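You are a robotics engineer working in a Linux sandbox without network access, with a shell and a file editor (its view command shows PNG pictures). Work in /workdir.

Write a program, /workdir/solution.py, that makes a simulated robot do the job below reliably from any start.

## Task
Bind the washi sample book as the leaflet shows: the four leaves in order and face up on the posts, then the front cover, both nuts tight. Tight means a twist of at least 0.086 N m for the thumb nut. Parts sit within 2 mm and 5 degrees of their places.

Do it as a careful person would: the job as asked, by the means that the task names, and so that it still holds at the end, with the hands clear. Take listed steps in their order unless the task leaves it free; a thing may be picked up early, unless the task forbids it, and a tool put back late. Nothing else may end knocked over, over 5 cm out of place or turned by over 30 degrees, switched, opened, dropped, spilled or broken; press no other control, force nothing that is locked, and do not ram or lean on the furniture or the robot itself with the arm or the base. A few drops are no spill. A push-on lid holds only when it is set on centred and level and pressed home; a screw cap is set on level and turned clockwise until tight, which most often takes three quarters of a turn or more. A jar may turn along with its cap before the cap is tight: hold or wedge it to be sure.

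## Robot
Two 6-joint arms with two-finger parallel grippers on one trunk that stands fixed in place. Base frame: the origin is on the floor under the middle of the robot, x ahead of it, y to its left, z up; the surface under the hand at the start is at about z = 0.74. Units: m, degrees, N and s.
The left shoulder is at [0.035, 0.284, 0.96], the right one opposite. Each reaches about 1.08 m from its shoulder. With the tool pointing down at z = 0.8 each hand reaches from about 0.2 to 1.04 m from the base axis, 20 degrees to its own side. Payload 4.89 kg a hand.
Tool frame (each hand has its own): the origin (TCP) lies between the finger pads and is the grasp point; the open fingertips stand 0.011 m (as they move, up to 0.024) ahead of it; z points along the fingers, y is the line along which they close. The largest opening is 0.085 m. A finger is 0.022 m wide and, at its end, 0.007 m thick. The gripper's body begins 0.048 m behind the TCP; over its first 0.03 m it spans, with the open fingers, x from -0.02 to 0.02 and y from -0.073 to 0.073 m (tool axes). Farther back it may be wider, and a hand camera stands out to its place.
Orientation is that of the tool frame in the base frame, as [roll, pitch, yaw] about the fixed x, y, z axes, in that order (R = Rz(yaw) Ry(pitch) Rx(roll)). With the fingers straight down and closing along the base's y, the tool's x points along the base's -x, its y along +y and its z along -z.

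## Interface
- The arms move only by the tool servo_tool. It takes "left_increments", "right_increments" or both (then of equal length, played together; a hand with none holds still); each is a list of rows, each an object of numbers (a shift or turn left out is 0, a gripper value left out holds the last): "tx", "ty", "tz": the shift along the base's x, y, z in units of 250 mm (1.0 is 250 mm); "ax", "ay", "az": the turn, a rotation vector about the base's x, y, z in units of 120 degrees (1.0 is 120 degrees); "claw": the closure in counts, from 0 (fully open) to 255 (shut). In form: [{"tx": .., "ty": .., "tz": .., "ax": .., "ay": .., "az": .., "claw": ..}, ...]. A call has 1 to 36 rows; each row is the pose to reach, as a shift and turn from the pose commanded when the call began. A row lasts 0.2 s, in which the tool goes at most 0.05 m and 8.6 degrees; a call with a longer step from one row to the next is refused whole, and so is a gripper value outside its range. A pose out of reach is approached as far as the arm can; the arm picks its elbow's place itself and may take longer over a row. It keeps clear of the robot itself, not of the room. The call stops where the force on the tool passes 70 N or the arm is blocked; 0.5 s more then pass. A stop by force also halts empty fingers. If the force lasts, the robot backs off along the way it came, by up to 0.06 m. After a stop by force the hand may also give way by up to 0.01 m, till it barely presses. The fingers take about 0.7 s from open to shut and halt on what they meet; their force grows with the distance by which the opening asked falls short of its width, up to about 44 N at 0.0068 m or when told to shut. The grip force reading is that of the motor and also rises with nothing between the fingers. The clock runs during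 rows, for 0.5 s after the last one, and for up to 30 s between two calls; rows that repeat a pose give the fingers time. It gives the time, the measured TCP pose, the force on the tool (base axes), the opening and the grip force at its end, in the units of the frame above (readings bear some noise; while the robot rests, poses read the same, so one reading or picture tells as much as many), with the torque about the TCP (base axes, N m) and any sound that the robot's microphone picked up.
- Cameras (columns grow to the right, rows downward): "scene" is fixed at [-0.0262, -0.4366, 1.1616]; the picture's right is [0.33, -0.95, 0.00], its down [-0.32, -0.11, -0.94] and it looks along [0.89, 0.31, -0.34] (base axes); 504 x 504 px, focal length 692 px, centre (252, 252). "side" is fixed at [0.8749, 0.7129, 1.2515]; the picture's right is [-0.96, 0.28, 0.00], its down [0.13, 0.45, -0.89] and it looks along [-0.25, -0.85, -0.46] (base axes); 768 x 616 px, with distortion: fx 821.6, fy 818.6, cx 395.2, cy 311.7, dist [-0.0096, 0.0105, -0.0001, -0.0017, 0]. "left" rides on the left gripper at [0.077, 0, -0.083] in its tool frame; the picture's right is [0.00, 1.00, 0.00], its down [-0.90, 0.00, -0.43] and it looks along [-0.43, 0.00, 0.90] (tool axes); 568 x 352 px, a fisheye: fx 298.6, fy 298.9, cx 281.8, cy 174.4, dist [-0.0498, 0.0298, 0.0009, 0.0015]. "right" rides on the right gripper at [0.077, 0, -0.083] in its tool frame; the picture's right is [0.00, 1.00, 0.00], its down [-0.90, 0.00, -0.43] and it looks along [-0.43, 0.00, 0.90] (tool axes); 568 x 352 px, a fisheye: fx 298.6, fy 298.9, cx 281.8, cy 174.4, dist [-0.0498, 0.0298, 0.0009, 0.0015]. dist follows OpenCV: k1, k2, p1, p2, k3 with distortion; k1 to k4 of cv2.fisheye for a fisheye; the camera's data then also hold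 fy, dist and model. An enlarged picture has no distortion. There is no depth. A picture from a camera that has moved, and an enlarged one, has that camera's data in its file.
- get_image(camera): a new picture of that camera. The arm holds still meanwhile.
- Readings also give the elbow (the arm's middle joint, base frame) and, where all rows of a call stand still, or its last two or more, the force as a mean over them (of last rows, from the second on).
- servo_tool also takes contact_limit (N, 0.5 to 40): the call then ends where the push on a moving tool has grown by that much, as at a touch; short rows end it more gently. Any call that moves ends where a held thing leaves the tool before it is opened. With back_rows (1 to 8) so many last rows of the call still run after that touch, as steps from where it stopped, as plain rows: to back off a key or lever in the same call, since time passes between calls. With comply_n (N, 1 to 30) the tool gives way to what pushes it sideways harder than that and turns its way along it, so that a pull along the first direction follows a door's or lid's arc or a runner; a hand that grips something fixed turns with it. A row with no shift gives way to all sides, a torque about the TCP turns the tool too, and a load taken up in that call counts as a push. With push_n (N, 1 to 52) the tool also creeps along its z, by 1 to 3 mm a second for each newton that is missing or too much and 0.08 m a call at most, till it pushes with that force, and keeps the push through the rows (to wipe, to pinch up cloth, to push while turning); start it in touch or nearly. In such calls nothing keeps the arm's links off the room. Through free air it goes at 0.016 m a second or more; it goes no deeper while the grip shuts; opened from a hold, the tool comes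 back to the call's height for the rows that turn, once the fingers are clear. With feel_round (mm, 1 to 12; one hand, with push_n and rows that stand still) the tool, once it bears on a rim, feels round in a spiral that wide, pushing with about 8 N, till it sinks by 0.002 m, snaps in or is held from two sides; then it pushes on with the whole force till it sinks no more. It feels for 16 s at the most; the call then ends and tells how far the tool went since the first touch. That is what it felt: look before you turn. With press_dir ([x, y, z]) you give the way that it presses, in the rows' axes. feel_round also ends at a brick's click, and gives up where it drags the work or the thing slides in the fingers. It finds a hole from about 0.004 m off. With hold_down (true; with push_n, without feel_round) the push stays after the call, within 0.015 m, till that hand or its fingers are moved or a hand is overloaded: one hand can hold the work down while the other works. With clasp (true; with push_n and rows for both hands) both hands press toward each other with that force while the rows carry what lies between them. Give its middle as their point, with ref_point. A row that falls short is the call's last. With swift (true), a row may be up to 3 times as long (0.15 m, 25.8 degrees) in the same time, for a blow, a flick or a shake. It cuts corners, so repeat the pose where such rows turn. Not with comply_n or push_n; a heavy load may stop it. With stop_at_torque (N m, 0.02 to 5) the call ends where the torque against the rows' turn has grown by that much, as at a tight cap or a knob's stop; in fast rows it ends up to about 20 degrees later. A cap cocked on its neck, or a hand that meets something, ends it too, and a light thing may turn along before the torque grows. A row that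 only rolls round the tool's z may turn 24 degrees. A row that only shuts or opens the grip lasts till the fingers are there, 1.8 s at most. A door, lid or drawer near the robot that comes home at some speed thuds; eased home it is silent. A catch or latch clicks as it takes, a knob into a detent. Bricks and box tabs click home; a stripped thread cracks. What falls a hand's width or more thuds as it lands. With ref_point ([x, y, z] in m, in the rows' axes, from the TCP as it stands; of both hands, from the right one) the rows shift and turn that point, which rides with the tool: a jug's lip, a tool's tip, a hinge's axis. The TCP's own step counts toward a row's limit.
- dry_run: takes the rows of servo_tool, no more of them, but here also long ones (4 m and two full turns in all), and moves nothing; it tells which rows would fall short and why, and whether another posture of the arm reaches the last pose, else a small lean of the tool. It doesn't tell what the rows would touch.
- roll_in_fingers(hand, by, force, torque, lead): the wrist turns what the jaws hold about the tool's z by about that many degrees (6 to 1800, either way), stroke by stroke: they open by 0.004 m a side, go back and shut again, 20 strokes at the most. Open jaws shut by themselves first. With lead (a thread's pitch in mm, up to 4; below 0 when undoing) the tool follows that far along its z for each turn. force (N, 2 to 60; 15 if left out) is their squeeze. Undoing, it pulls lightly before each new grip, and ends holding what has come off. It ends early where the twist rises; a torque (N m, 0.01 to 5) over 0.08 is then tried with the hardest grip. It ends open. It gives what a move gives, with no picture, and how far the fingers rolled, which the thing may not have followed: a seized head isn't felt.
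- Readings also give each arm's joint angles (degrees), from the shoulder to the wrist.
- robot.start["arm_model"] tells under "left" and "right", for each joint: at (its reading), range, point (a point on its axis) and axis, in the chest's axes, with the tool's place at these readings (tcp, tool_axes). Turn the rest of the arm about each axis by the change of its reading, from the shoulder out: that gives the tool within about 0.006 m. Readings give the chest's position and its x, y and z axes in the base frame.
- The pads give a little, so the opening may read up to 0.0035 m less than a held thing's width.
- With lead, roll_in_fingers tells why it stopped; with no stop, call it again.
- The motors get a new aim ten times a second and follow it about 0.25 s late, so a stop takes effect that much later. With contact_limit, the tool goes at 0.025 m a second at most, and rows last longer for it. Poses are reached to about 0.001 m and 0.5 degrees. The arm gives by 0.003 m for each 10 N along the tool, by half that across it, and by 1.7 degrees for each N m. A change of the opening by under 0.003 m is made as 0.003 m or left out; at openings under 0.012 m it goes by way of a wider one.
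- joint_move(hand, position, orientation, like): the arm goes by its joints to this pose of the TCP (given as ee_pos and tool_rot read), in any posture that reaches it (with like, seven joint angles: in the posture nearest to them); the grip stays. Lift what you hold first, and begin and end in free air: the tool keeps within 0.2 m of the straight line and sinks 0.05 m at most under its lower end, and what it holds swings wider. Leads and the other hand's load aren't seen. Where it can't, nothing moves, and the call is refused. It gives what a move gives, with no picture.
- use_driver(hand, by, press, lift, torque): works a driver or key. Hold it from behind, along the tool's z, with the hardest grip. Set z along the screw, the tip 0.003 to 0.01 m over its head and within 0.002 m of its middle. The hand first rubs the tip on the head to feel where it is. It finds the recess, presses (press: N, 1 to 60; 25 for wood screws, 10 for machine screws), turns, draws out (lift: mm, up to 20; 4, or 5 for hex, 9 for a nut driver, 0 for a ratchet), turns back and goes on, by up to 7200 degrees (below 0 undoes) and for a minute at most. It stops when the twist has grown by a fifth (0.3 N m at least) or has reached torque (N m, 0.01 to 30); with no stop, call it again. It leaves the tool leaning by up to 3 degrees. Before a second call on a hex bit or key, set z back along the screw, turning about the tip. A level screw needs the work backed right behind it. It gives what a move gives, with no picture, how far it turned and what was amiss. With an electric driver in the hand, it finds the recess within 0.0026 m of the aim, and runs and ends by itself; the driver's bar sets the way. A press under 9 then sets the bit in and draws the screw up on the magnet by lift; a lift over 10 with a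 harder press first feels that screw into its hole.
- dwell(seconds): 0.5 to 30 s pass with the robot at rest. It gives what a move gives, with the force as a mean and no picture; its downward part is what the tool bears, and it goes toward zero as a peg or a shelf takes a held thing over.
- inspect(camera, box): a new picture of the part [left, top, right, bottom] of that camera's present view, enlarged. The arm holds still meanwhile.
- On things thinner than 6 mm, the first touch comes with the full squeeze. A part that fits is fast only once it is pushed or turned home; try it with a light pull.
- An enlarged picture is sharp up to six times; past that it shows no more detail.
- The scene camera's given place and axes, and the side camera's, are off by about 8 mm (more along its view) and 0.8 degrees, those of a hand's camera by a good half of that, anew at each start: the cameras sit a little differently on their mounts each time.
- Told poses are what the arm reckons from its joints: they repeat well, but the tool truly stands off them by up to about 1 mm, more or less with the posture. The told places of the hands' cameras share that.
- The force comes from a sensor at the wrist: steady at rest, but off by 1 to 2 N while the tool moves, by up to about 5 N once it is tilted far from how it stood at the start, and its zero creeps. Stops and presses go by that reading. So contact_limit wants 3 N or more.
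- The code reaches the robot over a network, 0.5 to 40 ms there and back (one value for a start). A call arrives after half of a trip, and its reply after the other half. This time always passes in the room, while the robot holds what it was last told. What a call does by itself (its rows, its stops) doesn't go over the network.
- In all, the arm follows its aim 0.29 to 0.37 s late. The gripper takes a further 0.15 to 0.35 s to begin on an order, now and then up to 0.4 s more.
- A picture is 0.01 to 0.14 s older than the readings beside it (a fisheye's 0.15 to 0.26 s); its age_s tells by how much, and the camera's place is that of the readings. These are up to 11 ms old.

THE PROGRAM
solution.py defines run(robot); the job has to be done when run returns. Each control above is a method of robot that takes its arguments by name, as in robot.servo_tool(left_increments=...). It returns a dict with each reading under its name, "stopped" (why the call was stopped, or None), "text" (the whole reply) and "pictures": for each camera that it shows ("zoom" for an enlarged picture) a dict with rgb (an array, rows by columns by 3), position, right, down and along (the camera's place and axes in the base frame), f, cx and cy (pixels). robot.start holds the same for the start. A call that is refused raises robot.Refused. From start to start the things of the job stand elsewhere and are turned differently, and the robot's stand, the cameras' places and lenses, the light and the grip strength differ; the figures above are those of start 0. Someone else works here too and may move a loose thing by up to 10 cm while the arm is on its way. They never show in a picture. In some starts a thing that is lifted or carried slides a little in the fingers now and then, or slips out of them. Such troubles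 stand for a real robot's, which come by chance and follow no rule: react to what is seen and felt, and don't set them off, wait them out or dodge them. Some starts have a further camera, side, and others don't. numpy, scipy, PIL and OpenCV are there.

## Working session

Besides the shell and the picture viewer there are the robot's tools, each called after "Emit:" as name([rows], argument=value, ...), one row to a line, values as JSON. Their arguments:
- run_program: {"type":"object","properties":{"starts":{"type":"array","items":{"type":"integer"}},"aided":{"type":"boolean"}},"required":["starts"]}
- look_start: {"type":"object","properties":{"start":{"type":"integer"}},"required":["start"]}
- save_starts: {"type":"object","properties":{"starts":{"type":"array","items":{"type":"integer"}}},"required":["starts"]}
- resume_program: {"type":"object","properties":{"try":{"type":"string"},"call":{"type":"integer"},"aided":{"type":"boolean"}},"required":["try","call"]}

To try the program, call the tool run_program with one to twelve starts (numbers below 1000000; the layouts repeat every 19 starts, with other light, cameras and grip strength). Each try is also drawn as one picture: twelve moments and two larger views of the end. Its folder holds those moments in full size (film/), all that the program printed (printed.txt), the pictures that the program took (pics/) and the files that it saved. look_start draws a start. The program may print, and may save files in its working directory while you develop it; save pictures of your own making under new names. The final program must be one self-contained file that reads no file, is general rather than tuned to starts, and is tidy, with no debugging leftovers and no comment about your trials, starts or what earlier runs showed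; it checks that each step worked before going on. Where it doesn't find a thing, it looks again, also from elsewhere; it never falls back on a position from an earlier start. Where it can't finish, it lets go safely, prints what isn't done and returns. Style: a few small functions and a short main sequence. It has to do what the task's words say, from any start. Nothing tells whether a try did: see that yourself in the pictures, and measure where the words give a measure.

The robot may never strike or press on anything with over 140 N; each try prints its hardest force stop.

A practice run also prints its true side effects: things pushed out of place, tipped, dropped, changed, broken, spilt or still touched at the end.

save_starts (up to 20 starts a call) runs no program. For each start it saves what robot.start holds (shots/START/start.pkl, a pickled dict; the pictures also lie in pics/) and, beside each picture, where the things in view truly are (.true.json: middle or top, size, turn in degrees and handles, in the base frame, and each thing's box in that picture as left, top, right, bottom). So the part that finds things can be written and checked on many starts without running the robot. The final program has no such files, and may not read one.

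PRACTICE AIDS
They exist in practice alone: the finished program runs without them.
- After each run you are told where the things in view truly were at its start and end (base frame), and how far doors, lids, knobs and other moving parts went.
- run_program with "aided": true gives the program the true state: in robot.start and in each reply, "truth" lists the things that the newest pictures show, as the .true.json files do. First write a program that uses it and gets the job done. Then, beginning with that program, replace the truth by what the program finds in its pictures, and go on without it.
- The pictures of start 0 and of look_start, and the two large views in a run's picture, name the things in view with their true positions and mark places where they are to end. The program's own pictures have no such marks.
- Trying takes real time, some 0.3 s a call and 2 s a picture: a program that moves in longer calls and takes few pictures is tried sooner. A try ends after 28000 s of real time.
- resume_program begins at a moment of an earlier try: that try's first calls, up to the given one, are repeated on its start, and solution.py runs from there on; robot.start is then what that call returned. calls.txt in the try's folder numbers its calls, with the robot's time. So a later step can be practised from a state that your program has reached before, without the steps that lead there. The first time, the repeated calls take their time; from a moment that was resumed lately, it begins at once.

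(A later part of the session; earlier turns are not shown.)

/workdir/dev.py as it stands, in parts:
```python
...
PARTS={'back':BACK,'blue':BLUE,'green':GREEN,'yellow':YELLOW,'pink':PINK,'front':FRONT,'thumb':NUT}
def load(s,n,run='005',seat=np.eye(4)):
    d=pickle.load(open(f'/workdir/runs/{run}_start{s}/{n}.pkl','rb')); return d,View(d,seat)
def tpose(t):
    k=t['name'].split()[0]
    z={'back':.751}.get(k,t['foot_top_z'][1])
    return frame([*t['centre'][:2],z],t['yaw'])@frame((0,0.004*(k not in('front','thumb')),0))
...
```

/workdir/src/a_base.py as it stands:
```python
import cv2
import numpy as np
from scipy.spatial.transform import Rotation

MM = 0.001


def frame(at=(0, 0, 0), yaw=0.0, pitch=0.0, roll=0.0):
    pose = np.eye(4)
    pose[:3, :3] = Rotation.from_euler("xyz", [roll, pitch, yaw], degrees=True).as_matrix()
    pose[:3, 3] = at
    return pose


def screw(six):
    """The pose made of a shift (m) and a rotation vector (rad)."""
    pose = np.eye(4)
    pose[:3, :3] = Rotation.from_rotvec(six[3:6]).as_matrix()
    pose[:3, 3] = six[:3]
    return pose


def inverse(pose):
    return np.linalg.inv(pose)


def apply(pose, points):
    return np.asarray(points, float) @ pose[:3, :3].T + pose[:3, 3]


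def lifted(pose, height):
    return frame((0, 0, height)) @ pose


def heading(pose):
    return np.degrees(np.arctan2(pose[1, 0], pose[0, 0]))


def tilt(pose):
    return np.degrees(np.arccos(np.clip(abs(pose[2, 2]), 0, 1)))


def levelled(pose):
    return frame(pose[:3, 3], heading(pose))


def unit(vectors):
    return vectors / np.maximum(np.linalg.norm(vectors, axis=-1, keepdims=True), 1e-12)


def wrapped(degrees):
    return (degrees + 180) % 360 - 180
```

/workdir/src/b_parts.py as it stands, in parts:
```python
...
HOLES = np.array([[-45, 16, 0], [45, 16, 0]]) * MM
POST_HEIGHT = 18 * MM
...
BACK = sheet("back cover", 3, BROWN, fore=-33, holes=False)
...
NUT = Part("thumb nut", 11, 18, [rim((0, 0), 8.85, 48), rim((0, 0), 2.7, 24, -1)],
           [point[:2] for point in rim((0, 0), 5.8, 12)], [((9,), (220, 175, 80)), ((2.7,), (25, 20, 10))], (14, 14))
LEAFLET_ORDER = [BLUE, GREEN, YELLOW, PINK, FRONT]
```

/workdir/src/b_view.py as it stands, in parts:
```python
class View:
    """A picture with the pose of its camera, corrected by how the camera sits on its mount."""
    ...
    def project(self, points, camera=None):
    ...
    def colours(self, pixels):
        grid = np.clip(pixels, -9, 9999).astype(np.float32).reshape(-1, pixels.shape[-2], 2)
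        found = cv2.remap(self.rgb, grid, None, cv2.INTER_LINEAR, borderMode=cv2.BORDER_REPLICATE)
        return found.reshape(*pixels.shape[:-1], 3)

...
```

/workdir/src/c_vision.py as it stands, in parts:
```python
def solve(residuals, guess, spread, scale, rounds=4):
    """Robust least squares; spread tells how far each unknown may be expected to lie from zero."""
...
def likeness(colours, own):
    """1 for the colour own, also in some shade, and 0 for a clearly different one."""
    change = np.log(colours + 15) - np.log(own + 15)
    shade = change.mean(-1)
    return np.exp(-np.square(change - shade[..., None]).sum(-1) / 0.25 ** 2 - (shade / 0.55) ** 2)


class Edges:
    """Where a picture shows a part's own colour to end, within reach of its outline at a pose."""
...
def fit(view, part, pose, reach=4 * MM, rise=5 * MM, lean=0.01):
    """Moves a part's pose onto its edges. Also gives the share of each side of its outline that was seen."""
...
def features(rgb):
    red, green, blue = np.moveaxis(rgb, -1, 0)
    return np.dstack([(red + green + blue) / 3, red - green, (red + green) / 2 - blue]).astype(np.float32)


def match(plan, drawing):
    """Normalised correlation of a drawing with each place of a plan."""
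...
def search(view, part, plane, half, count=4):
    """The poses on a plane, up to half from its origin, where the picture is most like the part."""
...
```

```bash
cd /workdir && cat > t3.py <<'E'
from dev import *
SHEETS=[BACK,BLUE,GREEN,YELLOW,PINK,FRONT]
def resemblance(view, part, pose):
    step = 1 * MM if part is NUT else 2 * MM
    drawing = features(part.drawing(step))
    plan = features(view.plan(pose, part.extent[0] + 4 * step, step))
    rows = slice((len(plan) - len(drawing)) // 2 - 4, (len(plan) + len(drawing)) // 2 + 4)
    return max(match(plan[rows], drawing).max(), match(plan[rows][::-1, ::-1].copy(), drawing).max())
for s in (0,1,2,6,7,10):
  for n in ('left_survey','right_survey','left_cal0','left_cal1','blue','yellow','pink','green','front'):
    d,v=load(s,n)
    for k,P in PARTS.items():
        if k=='thumb': continue
        if 'survey' not in n and k!=(n if 'cal' not in n else 'back'): continue
        ts=[tpose(t) for t in d['truth'] if t['name'].startswith(k)]
        if not ts: continue
        ps=search(v,P,frame(ts[0][:3,3]),0.03,1)
        if not ps: print(s,n,k,'none'); continue
        p,sh=fit(v,P,ps[0])
        r=np.array([resemblance(v,Q,p) for Q in SHEETS])
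        own=r[SHEETS.index(P)]; 
        print(s,'%13s'%n,'%6s'%k,r,'margin %.2f'%(own-np.max(np.delete(r,SHEETS.index(P)))),sh,(inverse(ts[0])@p)[:3,3]*1e3,'%.1f'%tilt(p))
E
python3 t3.py
```

```text
0   left_survey   back [0.96 0.22 0.55 0.82 0.73 0.76] margin 0.13 [1. 1. 1. 1.] [-4.13 -0.45 -0.9 ] 0.2
0   left_survey   blue [0.15 0.86 0.36 0.13 0.37 0.36] margin 0.49 [0.97 1.   1.   0.   0.   0.17] [2.59 0.32 6.05] 0.5
0   left_survey  green [0.46 0.45 0.78 0.41 0.33 0.48] margin 0.30 [0.94 0.8  1.   1.   0.   0.  ] [-3.9  -5.71  3.14] 0.9
0   left_survey yellow [0.74 0.24 0.5  0.8  0.63 0.63] margin 0.06 [1.   0.92 1.   1.   0.   0.  ] [4.52 2.05 1.83] 0.9
0   left_survey   pink [0.66 0.44 0.35 0.64 0.89 0.66] margin 0.23 [1.   0.95 1.   1.   0.17 0.42] [2.31 5.11 0.13] 0.9
0   left_survey  front [0.65 0.46 0.51 0.61 0.67 0.85] margin 0.18 [0.83 0.62 1.   1.   0.   0.  ] [-2.96 -0.77 -0.97] 0.1
0  right_survey   back [0.87 0.24 0.52 0.74 0.66 0.7 ] margin 0.13 [0.97 0.97 0.   0.25] [14.34 -6.22  0.23] 0.1
0  right_survey   blue [0.17 0.89 0.38 0.14 0.38 0.36] margin 0.51 [0.97 1.   1.   1.   0.   0.  ] [-4.85 -6.43  4.64] 0.3
0  right_survey  green [0.45 0.46 0.82 0.41 0.31 0.47] margin 0.35 [1.   0.84 1.   1.   0.   0.  ] [-7.99 -5.68 -2.89] 0.6
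0  right_survey yellow [0.69 0.3  0.49 0.74 0.62 0.63] margin 0.04 [0.8  0.92 0.67 1.   0.   0.  ] [-2.64 -8.52  5.24] 0.2
0  right_survey   pink [0.61 0.49 0.35 0.58 0.86 0.64] margin 0.22 [0.99 0.95 1.   1.   0.   0.  ] [-5.71 -4.65  3.77] 0.4
0  right_survey  front [0.64 0.47 0.52 0.61 0.67 0.86] margin 0.19 [0.88 0.68 1.   1.   0.   0.  ] [-9.13 -4.24 -4.06] 0.5
0     left_cal0   back [0.97 0.22 0.54 0.81 0.71 0.73] margin 0.16 [1. 1. 1. 1.] [-0.73 -5.05 -4.53] 0.3
0     left_cal1   back [0.97 0.21 0.54 0.8  0.71 0.72] margin 0.16 [1. 1. 1. 1.] [-4.92 -8.24 -4.53] 0.0
0          blue   blue [0.11 0.9  0.38 0.11 0.36 0.31] margin 0.52 [1.   1.   1.   1.   0.75 1.  ] [-5.52  0.   -3.32] 0.0
0        yellow yellow [0.6  0.22 0.37 0.51 0.45 0.48] margin -0.08 [0.   0.03 0.04 0.   0.   0.  ] [-6.97 75.72 -0.1 ] 0.0
0          pink   pink [0.68 0.39 0.34 0.64 0.89 0.64] margin 0.21 [1.   1.   1.   1.   0.92 1.  ] [-3.97 -3.2  -3.21] 0.2
0         green  green [0.44 0.42 0.85 0.44 0.3  0.46] margin 0.40 [1.   0.97 1.   1.   0.92 1.  ] [ 5.13 -3.81 -2.15] 0.2
0         front  front [0.67 0.4  0.49 0.62 0.63 0.86] margin 0.19 [0.94 0.9  1.   1.   0.92 1.  ] [ 1.23 -7.42 -3.17] 0.3
1   left_survey   back [0.95 0.27 0.58 0.81 0.7  0.75] margin 0.15 [1. 1. 1. 1.] [ 1.23 -6.69  0.06] 0.1
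1   left_survey   blue [0.09 0.91 0.36 0.08 0.34 0.3 ] margin 0.55 [1.   1.   1.   1.   0.42 1.  ] [3.25 0.86 1.2 ] 0.8
1   left_survey  green [0.45 0.5  0.85 0.43 0.33 0.5 ] margin 0.35 [0.96 0.86 1.   1.   0.   0.  ] [-3.35 -1.96  5.37] 0.7
1   left_survey yellow [0.69 0.24 0.5  0.76 0.6  0.64] margin 0.08 [0.67 0.95 1.   1.   0.   0.08] [ 2.88 -0.21  2.28] 1.0
1   left_survey   pink [0.63 0.51 0.36 0.6  0.88 0.65] margin 0.24 [1.   0.98 1.   1.   0.75 0.67] [ 1.86  2.02 -0.18] 0.4
1   left_survey  front [0.61 0.48 0.51 0.56 0.61 0.84] margin 0.23 [0.9  0.29 1.   1.   0.   0.  ] [-2.09 -0.09  3.27] 0.1
1  right_survey   back [0.96 0.19 0.54 0.82 0.7  0.74] margin 0.14 [0.9 1.  1.  1. ] [-2.45  4.33 -8.8 ] 0.2
1  right_survey   blue [0.15 0.9  0.39 0.13 0.36 0.34] margin 0.51 [1. 1. 1. 1. 0. 0.] [ 3.81  2.14 -3.13] 0.1
1  right_survey  green [0.49 0.44 0.87 0.48 0.34 0.51] margin 0.36 [0.72 0.92 1.   1.   0.58 0.67] [-3.51  0.13 -8.67] 0.9
1  right_survey yellow [0.77 0.26 0.52 0.82 0.67 0.67] margin 0.05 [0.87 0.94 1.   1.   0.   0.  ] [ 8.59 -1.51  1.29] 0.6
1  right_survey   pink [0.68 0.45 0.37 0.63 0.86 0.66] margin 0.19 [1.   0.94 1.   0.5  0.   0.  ] [ 0.33  4.23 -5.22] 0.2
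1  right_survey  front [0.67 0.42 0.52 0.65 0.66 0.87] margin 0.19 [0.93 0.55 1.   1.   0.33 0.  ] [-3.45  0.87 -9.71] 0.2
1     left_cal0   back [0.96 0.25 0.57 0.79 0.68 0.72] margin 0.16 [1.   0.93 1.   1.  ] [-1.71 -8.62 -2.83] 0.3
1     left_cal1   back [0.95 0.25 0.57 0.78 0.66 0.71] margin 0.17 [1.   0.97 1.   1.  ] [ 0.22 -5.58 -2.13] 0.3
1          blue   blue [0.06 0.91 0.36 0.06 0.32 0.27] margin 0.55 [1.   1.   1.   1.   0.75 1.  ] [-0.07 -3.67 -2.15] 0.2
1        yellow yellow [0.72 0.18 0.54 0.88 0.63 0.68] margin 0.16 [0.99 1.   1.   1.   1.   0.92] [ 0.8  -1.37 -2.53] 0.1
1          pink   pink [0.62 0.46 0.34 0.59 0.87 0.62] margin 0.25 [1.   1.   1.   1.   0.92 1.  ] [ 0.16 -5.07 -1.14] 0.2
1         green  green [0.46 0.4  0.86 0.45 0.3  0.46] margin 0.39 [1. 1. 1. 1. 1. 1.] [ -0.88  -1.74 -10.97] 0.4
1         front  front [0.69 0.38 0.5  0.64 0.63 0.87] margin 0.18 [0.91 0.88 1.   1.   0.92 1.  ] [ -2.02  -3.83 -11.67] 0.3
2   left_survey   back [0.96 0.21 0.55 0.82 0.72 0.75] margin 0.14 [1. 1. 1. 1.] [ 3.14 -1.73  2.64] 1.0
2   left_survey   blue [0.14 0.91 0.39 0.13 0.37 0.34] margin 0.52 [1.   0.97 1.   1.   0.75 1.  ] [0.38 1.83 3.5 ] 1.2
2   left_survey  green [0.48 0.46 0.82 0.44 0.34 0.51] margin 0.32 [0.91 0.81 1.   1.   0.   0.  ] [-9.14 -1.76  9.16] 0.6
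2   left_survey yellow [0.79 0.17 0.52 0.88 0.65 0.67] margin 0.09 [1.   1.   1.   1.   0.   0.42] [ 1.06 -0.04  4.63] 1.3
2   left_survey   pink [0.69 0.43 0.35 0.65 0.9  0.67] margin 0.21 [1.   0.98 1.   1.   0.75 0.83] [0.78 3.57 3.82] 0.3
2   left_survey  front [0.66 0.45 0.51 0.61 0.65 0.85] margin 0.19 [0.81 0.28 1.   1.   0.   0.  ] [-6.03  2.95  6.06] 0.3
2  right_survey   back [0.96 0.18 0.53 0.82 0.71 0.73] margin 0.15 [1. 1. 1. 1.] [-2.76 -6.52  5.16] 0.2
2  right_survey   blue [0.15 0.9  0.38 0.12 0.37 0.34] margin 0.51 [1.   1.   1.   1.   0.   0.33] [ 3.72 -4.62  9.62] 0.4
2  right_survey  green [0.48 0.44 0.87 0.47 0.34 0.5 ] margin 0.36 [0.96 0.84 1.   1.   0.75 0.17] [ 0.25 -4.79  5.87] 1.1
2  right_survey yellow [0.77 0.26 0.51 0.82 0.68 0.67] margin 0.05 [0.94 0.91 1.   1.   0.   0.  ] [ 7.22 -6.52 12.28] 0.6
2  right_survey   pink [0.68 0.45 0.36 0.63 0.88 0.65] margin 0.19 [1.   0.98 1.   1.   0.   0.  ] [ 1.92 -2.58  7.58] 0.4
2  right_survey  front [0.68 0.41 0.51 0.65 0.67 0.86] margin 0.18 [0.9  0.43 1.   1.   0.5  0.25] [-0.04 -3.68  4.28] 0.2
2     left_cal0   back [0.97 0.2  0.53 0.81 0.71 0.73] margin 0.16 [1. 1. 1. 1.] [ 4.79 -5.58  1.24] 0.3
2     left_cal1   back [0.97 0.2  0.54 0.8  0.7  0.71] margin 0.17 [1. 1. 1. 1.] [ 1.78 -4.76  1.14] 0.2
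2          blue   blue [0.11 0.91 0.39 0.11 0.35 0.31] margin 0.52 [1.   1.   1.   1.   0.75 1.  ] [-7.25 -2.18  1.65] 0.3
2        yellow yellow [0.75 0.15 0.53 0.91 0.66 0.69] margin 0.16 [0.99 1.   1.   1.   1.   0.92] [-5.52 -1.8   0.41] 0.3
2          pink   pink [0.68 0.39 0.33 0.64 0.89 0.64] margin 0.21 [1.   1.   1.   1.   0.83 0.83] [-6.77 -2.85  1.91] 0.3
2         green  green [0.45 0.39 0.85 0.45 0.3  0.46] margin 0.40 [1.   0.98 1.   1.   1.   1.  ] [3.72 4.76 4.64] 0.3
2         front  front [0.69 0.36 0.49 0.64 0.64 0.87] margin 0.18 [0.93 0.88 1.   1.   0.92 0.92] [1.97 3.83 4.83] 0.6
6   left_survey   back [0.96 0.22 0.54 0.82 0.73 0.75] margin 0.14 [0.97 1.   1.   1.  ] [3.45 1.49 7.7 ] 0.4
6   left_survey   blue [0.18 0.88 0.38 0.16 0.4  0.37] margin 0.49 [1.   1.   1.   1.   0.42 0.42] [4.7 1.3 8.3] 1.4
6   left_survey  green [0.48 0.48 0.82 0.44 0.35 0.51] margin 0.31 [0.94 0.84 1.   1.   0.   0.  ] [ 0.36 -4.72 12.38] 0.7
6   left_survey yellow [0.72 0.29 0.53 0.79 0.63 0.64] margin 0.07 [0.93 0.89 1.   1.   0.   0.  ] [ 5.58 -0.47  9.89] 1.3
6   left_survey   pink [0.65 0.46 0.36 0.62 0.86 0.63] margin 0.22 [1.   1.   1.   1.   0.58 0.5 ] [3.18 1.91 7.78] 0.7
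6   left_survey  front [0.63 0.47 0.51 0.59 0.65 0.84] margin 0.18 [0.81 0.51 1.   1.   0.   0.  ] [ 1.8  -2.07  8.51] 0.6
6  right_survey   back [0.96 0.22 0.55 0.82 0.71 0.75] margin 0.14 [1. 1. 1. 1.] [  2.64 -18.7    2.01] 0.3
6  right_survey   blue [0.16 0.88 0.35 0.12 0.37 0.34] margin 0.50 [1. 1. 1. 1. 0. 0.] [  1.56 -15.27   6.38] 0.1
6  right_survey  green [0.34 0.38 0.63 0.3  0.23 0.41] margin 0.21 [0.78 0.75 0.   1.   0.08 0.17] [-2.56 -9.25  1.28] 0.3
6  right_survey yellow [0.7  0.3  0.49 0.74 0.62 0.63] margin 0.04 [0.81 0.92 0.71 1.   0.   0.  ] [  2.36 -17.67   6.23] 0.2
6  right_survey   pink [0.63 0.49 0.36 0.59 0.85 0.63] margin 0.22 [0.99 0.97 1.   1.   0.   0.  ] [  0.66 -13.83   6.29] 0.4
6  right_survey  front [0.63 0.46 0.51 0.61 0.65 0.85] margin 0.20 [0.88 0.77 1.   1.   0.08 0.  ] [-2.41 -8.09  1.11] 0.3
6     left_cal0   back [0.97 0.19 0.53 0.81 0.7  0.72] margin 0.17 [1. 1. 1. 1.] [ 0.39 -6.96  5.22] 0.2
6     left_cal1   back [0.97 0.2  0.53 0.81 0.71 0.73] margin 0.16 [1.   0.93 1.   1.  ] [ 2.75 -7.71  5.69] 0.4
6          blue   blue [0.12 0.89 0.37 0.11 0.37 0.31] margin 0.53 [1.   1.   1.   1.   0.75 1.  ] [-2.19  1.02  6.79] 0.5
6        yellow yellow [0.74 0.17 0.52 0.87 0.66 0.67] margin 0.14 [1.   1.   1.   1.   0.92 0.92] [0.3  2.06 6.17] 0.4
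6          pink   pink [0.67 0.39 0.35 0.63 0.87 0.63] margin 0.20 [1.   1.   1.   1.   0.92 1.  ] [-0.73 -1.77  6.4 ] 0.3
6         green  green [0.43 0.43 0.85 0.43 0.3  0.46] margin 0.40 [1.   0.98 1.   1.   1.   1.  ] [5.42 1.8  3.54] 0.6
6         front  front [0.67 0.41 0.49 0.62 0.63 0.85] margin 0.19 [0.94 0.88 1.   1.   0.92 1.  ] [4.47 0.49 2.96] 0.5
7   left_survey   back [0.97 0.21 0.54 0.82 0.72 0.74] margin 0.15 [1. 1. 1. 1.] [ 0.92 -6.44  3.96] 0.3
7   left_survey   blue [0.14 0.88 0.37 0.12 0.38 0.34] margin 0.51 [1.   1.   1.   1.   0.   0.92] [ 3.82 -1.19  7.17] 0.9
7   left_survey  green [0.48 0.5  0.83 0.46 0.36 0.52] margin 0.31 [0.96 0.88 1.   1.   0.08 0.  ] [-2.73 -5.94  9.5 ] 1.0
7   left_survey yellow [0.76 0.27 0.52 0.81 0.66 0.66] margin 0.05 [0.61 0.89 1.   1.   0.   0.  ] [ 5.78 -2.84  8.94] 1.2
7   left_survey   pink [0.68 0.45 0.37 0.62 0.86 0.64] margin 0.18 [1.   0.97 1.   1.   0.33 0.75] [2.82 0.42 4.47] 0.1
7   left_survey  front [0.7  0.44 0.52 0.64 0.67 0.84] margin 0.15 [0.91 0.3  1.   1.   0.   0.  ] [-1.65 -2.85  5.49] 0.2
7  right_survey   back [0.96 0.22 0.55 0.82 0.72 0.75] margin 0.13 [1. 1. 1. 1.] [ 2.79 -4.    6.76] 0.4
7  right_survey   blue [0.16 0.67 0.29 0.13 0.34 0.36] margin 0.32 [0.84 0.66 1.   0.   0.   0.  ] [ 1.83 -5.97 10.86] 0.3
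7  right_survey  green [0.48 0.5  0.86 0.47 0.36 0.52] margin 0.34 [0.57 0.95 1.   1.   0.5  0.67] [-5.16 -3.09  7.26] 0.9
7  right_survey yellow [0.74 0.36 0.52 0.76 0.67 0.66] margin 0.02 [0.61 0.91 1.   1.   0.   0.  ] [ 4.87 -8.08 12.96] 0.4
7 right_survey pink none
7  right_survey  front [0.69 0.43 0.52 0.65 0.67 0.85] margin 0.16 [0.91 0.33 1.   1.   0.58 0.5 ] [-4.67 -1.79  6.57] 0.5
7     left_cal0   back [0.97 0.2  0.54 0.81 0.7  0.72] margin 0.16 [1. 1. 1. 1.] [ 2.34 -5.86  2.31] 0.1
7     left_cal1   back [0.97 0.2  0.53 0.8  0.7  0.71] margin 0.17 [0.9 1.  1.  1. ] [ 1.69 -0.4   2.32] 0.5
7          blue   blue [0.1  0.89 0.35 0.1  0.35 0.29] margin 0.54 [1.   1.   1.   1.   0.75 1.  ] [ 1.28 -0.75  2.31] 0.1
7        yellow yellow [0.74 0.23 0.54 0.86 0.68 0.69] margin 0.13 [0.87 0.94 1.   1.   1.   1.  ] [ 2.44 -1.17  2.35] 0.1
7          pink   pink [0.67 0.41 0.36 0.62 0.87 0.63] margin 0.19 [1.   1.   1.   1.   0.83 1.  ] [ 2.59 -2.49  2.21] 0.2
7         green  green [0.44 0.44 0.85 0.44 0.3  0.46] margin 0.39 [1.   0.98 1.   1.   1.   1.  ] [ 1.09 -2.88  6.37] 0.6
7         front  front [0.69 0.39 0.49 0.63 0.64 0.85] margin 0.16 [0.88 0.88 1.   1.   0.92 1.  ] [-0.57 -4.32  6.33] 0.3
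10   left_survey   back [0.96 0.22 0.55 0.82 0.73 0.75] margin 0.14 [1. 1. 1. 1.] [-2.67  0.31  0.79] 1.0
10   left_survey   blue [0.12 0.9  0.37 0.11 0.36 0.32] margin 0.53 [1.   1.   1.   1.   0.75 0.83] [ 3.65 -1.38  2.59] 1.1
10   left_survey  green [0.49 0.49 0.85 0.48 0.38 0.54] margin 0.31 [0.96 0.78 1.   1.   0.   0.  ] [-5.13 -8.28  9.1 ] 0.9
10   left_survey yellow [0.73 0.23 0.5  0.79 0.63 0.64] margin 0.06 [0.81 1.   1.   0.62 0.25 0.5 ] [ 5.07 -3.59  4.2 ] 1.3
10   left_survey   pink [0.68 0.44 0.36 0.64 0.89 0.66] margin 0.21 [1.   0.97 1.   1.   0.75 0.75] [ 2.82 -0.14  1.28] 0.2
10   left_survey  front [0.67 0.45 0.51 0.62 0.66 0.85] margin 0.18 [0.86 0.28 1.   1.   0.   0.  ] [-2.48 -4.2   4.11] 0.3
10  right_survey   back [0.96 0.18 0.53 0.82 0.71 0.73] margin 0.14 [1. 1. 1. 1.] [ 1.58 -6.17 -3.79] 0.2
10  right_survey   blue [0.15 0.88 0.37 0.12 0.37 0.34] margin 0.51 [1. 1. 1. 1. 0. 0.] [ 3.06 -1.12  2.84] 0.5
10  right_survey  green [0.49 0.47 0.87 0.48 0.36 0.52] margin 0.35 [0.9  0.95 1.   1.   0.58 0.33] [-2.56 -1.26 -6.77] 0.9
10  right_survey yellow [0.75 0.3  0.51 0.79 0.67 0.67] margin 0.04 [0.86 0.94 1.   1.   0.   0.  ] [ 7.41 -4.62  5.56] 0.2
10  right_survey   pink [0.67 0.47 0.37 0.6  0.86 0.64] margin 0.19 [1.   0.97 1.   1.   0.   0.  ] [1.06 0.53 1.46] 0.8
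10  right_survey  front [0.68 0.43 0.52 0.65 0.67 0.86] margin 0.18 [0.91 0.43 1.   1.   0.5  0.25] [-2.64 -0.77 -7.45] 0.5
10     left_cal0   back [0.96 0.21 0.54 0.82 0.72 0.74] margin 0.15 [1. 1. 1. 1.] [-0.24 -8.73 -0.67] 0.7
10     left_cal1   back [0.97 0.22 0.54 0.81 0.71 0.72] margin 0.17 [1. 1. 1. 1.] [-0.11 -7.03 -1.57] 0.5
10          blue   blue [0.1  0.9  0.37 0.09 0.35 0.3 ] margin 0.53 [1.   1.   1.   1.   0.75 1.  ] [ 1.01  1.2  -0.85] 0.3
10        yellow yellow [0.73 0.2  0.55 0.88 0.66 0.69] margin 0.15 [0.84 0.97 1.   1.   1.   1.  ] [ 2.07  2.37 -0.67] 0.3
10          pink   pink [0.67 0.4  0.34 0.63 0.88 0.63] margin 0.21 [1.   1.   1.   1.   0.67 1.  ] [ 0.78 -0.32 -1.12] 0.3
10         green  green [0.46 0.42 0.85 0.45 0.32 0.47] margin 0.39 [1.   0.97 1.   1.   1.   1.  ] [-0.53  0.69 -5.97] 0.5
10         front  front [0.69 0.39 0.49 0.64 0.64 0.86] margin 0.17 [0.93 0.91 1.   1.   0.92 1.  ] [-1.42 -2.65 -7.05] 0.4
```

```bash
cd /workdir && python3 - <<'E'
s=open('src/c_vision.py').read()
s=s[:s.index('def resemblance')]
s+='''def resemblance(view, part, pose):
    """The best correlation with the part's drawing close to a pose, either way round."""
    step = 1 * MM if part is NUT else 2 * MM
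    drawing = features(part.drawing(step))
    plan = features(view.plan(pose, part.extent[0] + 4 * step, step))
    plan = plan[(len(plan) - len(drawing)) // 2 - 4:][:len(drawing) + 8]
    return max(match(plan, drawing).max(), match(plan[::-1, ::-1].copy(), drawing).max())


def recognised(view, part, pose):
    rivals = [] if part is NUT else [BACK, *LEAFLET_ORDER]
    return resemblance(view, part, pose) > max([0.62, *(resemblance(view, other, pose) - 0.03 for other in rivals)])


def outlined(shares):
    """Whether enough of a part's outline was seen to trust its pose."""
    return np.sort(shares[:4])[-3:].min() > 0.5
'''
open('src/c_vision.py','w').write(s)
E
cat > src/d_hand.py <<'E'


# ---------------------------------------------------------------- the hands

PARKS = {"left": (0.42, 0.40, 1.02), "right": (0.38, -0.40, 1.02)}
FIRST_JOINTS = {"left": (0.06, 0.42, 0.96), "right": (0.06, -0.42, 0.96)}
FULL_REACH, FULL_TWIST = 0.808, 168


def downward(at, yaw, lean=0.0):
    """A tool pose with the fingers down and the camera toward yaw."""
    return frame(at, yaw, lean, 180)


def claw(gap):
    return int(np.clip((85.2 - gap / MM) / 0.3345, 0, 255))


def finger_length(gap):
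    """How far the fingertips stand ahead of the TCP."""
    return np.interp(gap / MM, [8, 18, 32, 50, 65, 85], [24.2, 24.3, 23.6, 21.2, 18.0, 11.4]) * MM


def fingertips(gap):
    return np.array([[x * 11 * MM, y * gap / 2, finger_length(gap)] for x in (-1, 1) for y in (-1, 1)])


class Hand:
    def __init__(self, robot, side):
        self.robot, self.side = robot, side
        self.read(robot.start)
        self.aim = self.pose
        self.lens = View(robot.start["pictures"][side])
        self.mount, self.seat = inverse(self.pose) @ self.lens.told, np.eye(4)

    def read(self, reply):
        roll, pitch, yaw = reply[self.side + "_tool_rot"]
        self.pose = frame(reply[self.side + "_ee_pos"], yaw, pitch, roll)
        self.gap = reply[self.side + "_finger_gap"]
        self.force = np.array(reply[self.side + "_contact_force"])
        self.torque = np.array(reply[self.side + "_torque"])
        self.reply = reply  #D

    def posture(self, pose):
        """How far the arm stretches for a pose, its bearing, and the last joint's twist."""
        offset = 0.134 if self.side == "left" else -0.134
        wrist = pose[:3, 3] - 0.2419 * pose[:3, 2] - FIRST_JOINTS[self.side]
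        bearing = np.arctan2(wrist[1], wrist[0]) + np.arcsin(offset / max(np.hypot(*wrist[:2]), 0.14))
        across = np.array([-np.sin(bearing), np.cos(bearing), 0])
        reach = np.linalg.norm(wrist - 0.1 * unit(np.cross(pose[:3, 2], across)) + offset * across)
        return reach, np.degrees(bearing), wrapped(heading(pose) - 180 - np.degrees(bearing))

    def strain(self, poses):
        """Grows toward the arm's limits, and is over 1 where a pose is beyond them."""
        postures = np.array([self.posture(pose) for pose in poses])
        return max(postures[:, 0].max() / FULL_REACH, 0.5 + 0.5 * abs(postures[:, 2]).max() / FULL_TWIST)

    def path(self, goal, pace):
        """Poses from the present aim to a goal, turning the way that keeps the last joint in its range."""
        turn = sum(self.posture(goal)[1:]) - sum(self.posture(self.aim)[1:])
        if abs(wrapped(turn)) < 4:
            turn = wrapped(turn)
        rest = Rotation.from_matrix(self.aim[:3, :3].T @ (frame(yaw=-turn) @ goal)[:3, :3]).as_rotvec()
        shift = goal[:3, 3] - self.aim[:3, 3]
        rows = max(np.linalg.norm(shift) / pace, (abs(turn) + np.degrees(np.linalg.norm(rest))) / 8.3)
        speeds = np.ones(1) if rows <= 1 else np.r_[1 / 3, 2 / 3, np.ones(int(rows)), 2 / 3, 1 / 3]
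        poses = []
        for share in np.cumsum(speeds) / speeds.sum():
            poses.append(frame(yaw=share * turn) @ self.aim @ screw(np.r_[0, 0, 0, share * rest]))
            poses[-1][:3, 3] = self.aim[:3, 3] + share * shift
        return poses

    def play(self, poses, gap=None, **options):
        """Goes through poses in one call; true if nothing stopped the hand."""
        rows = []
        for pose in poses:
            turn = Rotation.from_matrix(pose[:3, :3] @ self.aim[:3, :3].T).as_rotvec(degrees=True)
            values = np.r_[(pose[:3, 3] - self.aim[:3, 3]) / 0.25, turn / 120].tolist()
            rows.append(dict(zip(("tx", "ty", "tz", "ax", "ay", "az"), values)))
        if gap is not None:
            rows[0]["claw"] = claw(gap)
        reply = self.robot.servo_tool(**{self.side + "_increments": rows}, **options)
        self.read(reply)
        arrived = not reply["stopped"] and np.linalg.norm(self.pose[:3, 3] - poses[-1][:3, 3]) < 4 * MM
        self.aim = poses[-1] if arrived and "push_n" not in options else self.pose
        if not arrived: log("   STOP", self.side, reply["time"], reply["stopped"], "off", (self.pose[:3, 3] - poses[-1][:3, 3]) / MM, "F", self.force)  #D
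        return arrived

    def move(self, goal, gap=None, pace=45 * MM, rest=0, **options):
        poses = self.path(goal, pace) + [goal] * rest
        return all(self.play(poses[k:k + 21], gap, **options) for k in range(0, len(poses), 21))

    def set_gap(self, gap):
        self.play([self.aim] * 4, gap)

    def rise(self, height):
        if self.aim[2, 3] < height:
            self.move(lifted(self.aim, height - self.aim[2, 3]))

    def settle(self, goal):
        """Takes out the small error with which the arm arrives."""
        self.move(goal, rest=1)
        for _ in range(3):
            error = inverse(self.pose) @ goal
            log("   settle", error[:3, 3] / MM, Rotation.from_matrix(error[:3, :3]).as_rotvec(degrees=True))  #D
            if np.linalg.norm(error[:3, 3]) < 0.25 * MM and Rotation.from_matrix(error[:3, :3]).magnitude() < 0.004:
                break
            self.move(self.aim @ error, rest=1)

    def park(self):
        if np.linalg.norm(self.aim[:3, 3] - PARKS[self.side]) > 0.02:
            self.rise(0.86)
            self.move(downward(PARKS[self.side], 180))

    def look(self, points=None, name=""):
        """A picture by the hand's camera, enlarged round the points if some are given."""
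        if points is None:
            return keep(name, self, View(self.robot.get_image(camera=self.side)["pictures"][self.side], self.seat))
        pixels = self.lens.project(points, self.pose @ self.mount @ self.seat)
        size = np.array(self.lens.rgb.shape[1::-1])
        low = np.clip(pixels.min(0) - 14, 0, size - 40)
        box = np.r_[low, np.clip(pixels.max(0) + 14, low + 40, size)].astype(int).tolist()
        return keep(name, self, View(self.robot.inspect(camera=self.side, box=box)["pictures"]["zoom"], self.seat))
E
cat > src/a_debug.py <<'E'
import pickle  #D
np.set_printoptions(precision=2, suppress=True, linewidth=200)  #D
COUNT = [0]  #D
def log(*a):  #D
    with open("log.txt", "a") as f: print(*a, file=f)  #D
def keep(name, hand, view):  #D
    COUNT[0] += 1  #D
    pickle.dump(dict(view.picture, seat=hand.seat, tool=hand.pose, side=hand.side, gap=hand.gap), open("p%03d_%s.pkl" % (COUNT[0], name), "wb"))  #D
    log("  pic", COUNT[0], name, hand.reply["time"])  #D
    return view  #D
def fmt(p): return "(%.1f %.1f %.1f yaw %.2f tilt %.2f)" % (*(p[:3, 3] / MM), heading(p), tilt(p))  #D
E
cat > src/e_desk.py <<'E'


# ---------------------------------------------------------------- finding things

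MAT_GUESS = 0.748
SURVEYS = [("left", (0.70, 0.12, 1.02), 135), ("right", (0.52, -0.08, 1.02), 135),
           ("left", (0.62, 0.02, 1.04), 200), ("right", (0.46, -0.20, 1.04), 180),
           ("left", (0.72, 0.20, 1.00), 100), ("right", (0.50, 0.00, 1.02), 240)]


class Unfinished(Exception):
    pass


class Desk:
    """The hands, and what is known of the things before them."""

    def __init__(self, robot):
        self.hands = {side: Hand(robot, side) for side in ("left", "right")}
        self.mat = MAT_GUESS
        self.views, self.surveys = [], 0
        self.book, self.bound = None, [BACK]

    def other(self, hand):
        return self.hands["left" if hand.side == "right" else "right"]

    def travel(self, hand, goal, gap=None):
        """Brings a hand to rest at a pose over the work, with the other one out of its way."""
        self.other(hand).park()
        hand.rise(min(goal[2, 3], self.mat + 0.06))
        hand.move(goal, gap, rest=2)

    def survey(self):
        side, at, yaw = SURVEYS[self.surveys % len(SURVEYS)]
        self.surveys += 1
        self.travel(self.hands[side], downward(at, yaw), 85 * MM)
        self.views.insert(0, self.hands[side].look(name="survey"))

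    def sightings(self, part):
        """Rough poses of a part: from the wide pictures at hand, then from new ones taken elsewhere."""
        for view in self.views[:2]:
            yield from self.spot(view, part)
        for _ in SURVEYS:
            self.survey()
            yield from self.spot(self.views[0], part)

    def spot(self, view, part):
        middle = view.pose[:2, 3] + 0.15 * unit(view.pose[:2, 2])
        poses = search(view, part, frame((*middle, self.mat + (3 if part is BACK else 12) * MM)), 0.42)
        log("spot", part.name, [(fmt(p), round(float(resemblance(view, part, p)), 2)) for p in poses])  #D
        return [pose for pose in poses if recognised(view, part, pose)]


def measure(view, part, guess, heights, half=25 * MM):
    """A part's exact pose near a guess, with its top at about one of the heights, or None."""
    poses = [pose for height in heights for pose in search(view, part, frame((*guess[:2, 3], height)), half, 1)]
    for pose in sorted(poses, key=lambda pose: -resemblance(view, part, pose)):
        pose, shares = fit(view, part, pose)
        log("  measure", part.name, fmt(pose), shares)  #D
        if outlined(shares) and recognised(view, part, pose):
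            return pose
    return None


def turned_round(back):
    return back @ frame((0, -8 * MM, 0), 180)


def post_contrast(view, back):
    """How much the places of the posts stand out from the plain back cover."""
    shafts = np.array([hole + [0, 0, height * MM] for hole in HOLES for height in range(2, 9)])
    plain = np.median(view.colours(view.project(apply(back, BACK.plain))), axis=0)
    return np.mean(1 - likeness(view.colours(view.project(apply(back, shafts))), plain))


def calibrate(desk, hand, guess):
    """Finds how the camera sits on a hand by rolling it over the back cover and touching that."""
    bearing, seen = hand.posture(downward(guess[:3, 3], 180))[1], []
    for twist in (-80, 0, 80):
        desk.travel(hand, downward(apply(guess, (0, 0, 0.06)), bearing + 180 + twist), 85 * MM)
        view = hand.look(apply(guess, BACK.points * 1.2), "cal")
        pose = measure(view, BACK, guess, [guess[2, 3]])
        if pose is None:
            return None
        pose = max(pose, turned_round(pose), key=lambda pose: post_contrast(view, pose))
        log("  posts", post_contrast(view, pose), post_contrast(view, turned_round(pose)))  #D
        seen.append(Edges(view, BACK, pose, 0.5 * MM))

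    def adjusted(height):
        start = frame((*pose[:2, 3], height), heading(pose))

        def errors(x):
            return np.concatenate([edges.errors(start @ screw(x[6:]), edges.view.told @ screw(x[:6])) for edges in seen])

        x = np.zeros(12)
        for scale in (20, 5, 1, 0.5):
            x = solve(errors, x, [0.01] * 3 + [0.003] * 3 + [0.03, 0.03, 1e-7, 1e-5, 1e-5, 0.2], scale)
        log("calib", hand.side, x[:3] / MM, np.degrees(x[3:6]), fmt(start @ screw(x[6:])), np.percentile(abs(errors(x)), [50, 80, 95]))  #D
        return screw(x[:6]), start @ screw(x[6:]), np.percentile(abs(errors(x)), 80)

    _, back, misfit = adjusted(guess[2, 3])
    if misfit > 2:
        return None
    above = downward(apply(back, (0, -8 * MM, finger_length(0) + 12 * MM)), heading(hand.aim))
    hand.move(above, 8 * MM, rest=3)
    if hand.move(lifted(above, -24 * MM), pace=2 * MM, contact_limit=3):
        return None
    hand.seat, back, _ = adjusted(hand.pose[2, 3] - finger_length(0))
    hand.rise(back[2, 3] + 0.06)
    return back


def prepare(desk):
    for hand in desk.hands.values():
        guesses = desk.sightings(BACK)
        desk.survey()
        desk.book = next((back for guess in guesses
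                          if (back := calibrate(desk, hand, lifted(guess, desk.mat + 3 * MM - guess[2, 3]))) is not None), None)
        if desk.book is None:
            raise Unfinished("the back cover was not found")
        desk.mat = desk.book[2, 3] - BACK.thickness
E
cat > src/f_sheets.py <<'E'


# ---------------------------------------------------------------- putting sheets on the posts

BITE = 5 * MM
SQUEEZE = 3.5 * MM


def sheet_grip(part, flip, lean):
    """The tool's pose in a sheet's frame: across its width, clear of its tab, with the fingertips just below it."""
    along = -np.sign(part.tab) * 13 * MM if part.tab and abs(part.tab) < 30 else 0
    tool = frame(pitch=lean) @ downward((0, 0, 0), flip)
    tips = apply(tool, fingertips(part.width))
    middle = tips[:, 0].mean() - np.sign(lean) * -min(abs(lean) / 22, 1) * 0 * MM
    return frame((along - middle, 0, -BITE - tips[:, 2].min())) @ tool


def stack_height(desk):
    return sum(part.thickness for part in desk.bound[1:])


def plan_grip(desk, part, place):
    """The hand and the grip that serve best both where a sheet lies and over the book."""
    def cost(choice):
        hand, flip, lean = choice
        grip = sheet_grip(part, flip, lean)
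        strain = hand.strain([lifted(pose @ grip, rise) for pose in (place, desk.book) for rise in (0, 0.045)])
        return 1000 * max(strain - 1, 0) + strain + abs(lean) / 20

    hand, flip, lean = min(((hand, flip, lean) for hand in desk.hands.values() for flip in (0, 180)
                            for lean in range(-30, 31, 3)), key=cost)
    log("plan", part.name, hand.side, flip, lean, cost((hand, flip, lean)))  #D
    return hand, sheet_grip(part, flip, lean)


def pick_sheet(desk, part):
    """Takes a sheet by its long edges; gives the hand and the sheet's pose in it."""
    for guess in desk.sightings(part):
        hand, grip = plan_grip(desk, part, guess)
        desk.travel(hand, lifted(guess @ grip, 0.045), 85 * MM)
        place = measure(hand.look(apply(guess, part.points * 1.15), "pick"), part, guess,
                        desk.mat + np.array([16, 9, 2]) * MM)
        if place is None:
            continue
        place = levelled(place) if tilt(place) < 2 else place
        hand.move(lifted(place @ grip, 15 * MM), part.width + 12 * MM, rest=2)
        hand.move(place @ grip, pace=5 * MM, contact_limit=5)
        hand.set_gap(part.width - SQUEEZE)
        log("gripped", hand.gap, hand.force, hand.reply[hand.side + "_grip_force"])  #D
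        hand.move(lifted(hand.aim, desk.mat + 38 * MM - place[2, 3]), pace=10 * MM)
        return hand, inverse(grip)
    raise Unfinished(f"the {part.name} was not found")


def place_sheet(desk, hand, part, held):
    top, height = desk.bound[-1], stack_height(desk)
    beside = desk.book @ frame((0, -75 * MM, POST_HEIGHT + 16 * MM))
    hand.move(beside @ inverse(held), pace=30 * MM, rest=2)
    points = np.r_[apply(beside, part.points), apply(lifted(desk.book, height), top.points)]
    view = hand.look(points, "beside")
    pose, shares = fit(view, part, hand.pose @ held, lean=0.05)
    held = inverse(hand.pose) @ pose
    log("held", fmt(held), shares)  #D
    book, shares = fit(view, top, lifted(desk.book, height), lean=0.001)
    log("book", fmt(desk.book), "->", fmt(lifted(book, -height)), shares)  #D
    desk.book = lifted(levelled(book), -height)
    hand.move(desk.book @ frame((0, -24 * MM, POST_HEIGHT + 10 * MM)) @ inverse(held), rest=2)  #D
    hand.look(np.r_[apply(hand.pose @ held, part.points), apply(lifted(desk.book, height), top.points)], "near")  #D
    hand.settle(lifted(desk.book, POST_HEIGHT + part.thickness + 3 * MM) @ inverse(held))
    hand.look(apply(hand.pose @ held, part.points), "over")  #D
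    gap = apply(hand.pose, fingertips(part.width))[:, 2].min() - desk.book[2, 3] - height
    hand.move(lifted(hand.aim, 1 * MM - gap), pace=2 * MM, rest=2, contact_limit=4)
    log("lowered", hand.force, hand.torque)  #D
    hand.look(apply(hand.pose @ held, part.points), "down")  #D
    hand.set_gap(part.width + 12 * MM)
    hand.move(lifted(hand.aim, 35 * MM), pace=15 * MM, rest=2)
    expected = lifted(desk.book, height + part.thickness)
    view = hand.look(apply(expected, part.points * 1.1), "after")
    pose, shares = fit(view, part, expected)
    log("after", fmt(inverse(expected) @ pose), shares)  #D
    desk.bound.append(part)
E
cat > src/h_main.py <<'E'


def run(robot):
    desk = Desk(robot)
    prepare(desk)
    for part in LEAFLET_ORDER:
        hand, held = pick_sheet(desk, part)
        place_sheet(desk, hand, part, held)
    for hand in desk.hands.values():
        hand.park()
E
cat > build.sh <<'E'
#!/bin/bash
cd /workdir; cat src/a_base.py src/a_debug.py src/b_parts.py src/b_view.py src/c_vision.py src/d_hand.py src/e_desk.py src/f_sheets.py $(ls src/g_*.py 2>/dev/null) ${1:-src/h_main.py} > solution.py; python3 -m py_compile solution.py && wc -l solution.py
E
chmod +x build.sh; ./build.sh
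```

```text
638 solution.py
```

Emit:
run_program(starts=[1])

```text
start 1: the program ran to its end; ended at 222 s after 133 calls; force stops 0; side effects: none; picture: runs/006_start1/film.png
truly, at the start (base frame, m): back cover middle [0.682, 0.044, 0.758], turned -109.0 degrees; blue sample leaf middle [0.857, 0.178, 0.763], turned -133.0 degrees; green sample leaf middle [0.612, -0.186, 0.763], turned -138.0 degrees; yellow sample leaf middle [0.92, 0.114, 0.763], turned -137.0 degrees; pink sample leaf middle [0.793, 0.241, 0.763], turned -132.0 degrees; front cover middle [0.552, -0.125, 0.763], turned -133.0 degrees; thumb nut middle [0.502, -0.029, 0.753], turned -131.0 degrees; thumb nut middle [0.459, -0.086, 0.753], turned -31.0 degrees; sample book leaflet middle [0.832, -0.239, 0.873], turned -135.0 degrees; short leaf rest middle [0.583, -0.157, 0.755], turned -135.0 degrees; long leaf rest middle [0.86, 0.175, 0.755], turned -135.0 degrees; black work mat middle [0.679, 0.051, 0.744], turned -135.0 degrees
truly, at the end (base frame, m): back cover middle [0.682, 0.045, 0.758], turned -109.0 degrees; blue sample leaf middle [0.683, 0.045, 0.752], turned -109.0 degrees; green sample leaf middle [0.682, 0.044, 0.754], turned -109.0 degrees; yellow sample leaf middle [0.682, 0.046, 0.756], turned -109.0 degrees; pink sample leaf middle [0.683, 0.045, 0.758], turned -109.0 degrees; front cover middle [0.686, 0.044, 0.76], turned -109.0 degrees; thumb nut middle [0.502, -0.029, 0.753], turned -131.0 degrees; thumb nut middle [0.459, -0.086, 0.753], turned -31.0 degrees; short leaf rest middle [0.583, -0.157, 0.755], turned -135.0 degrees
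```

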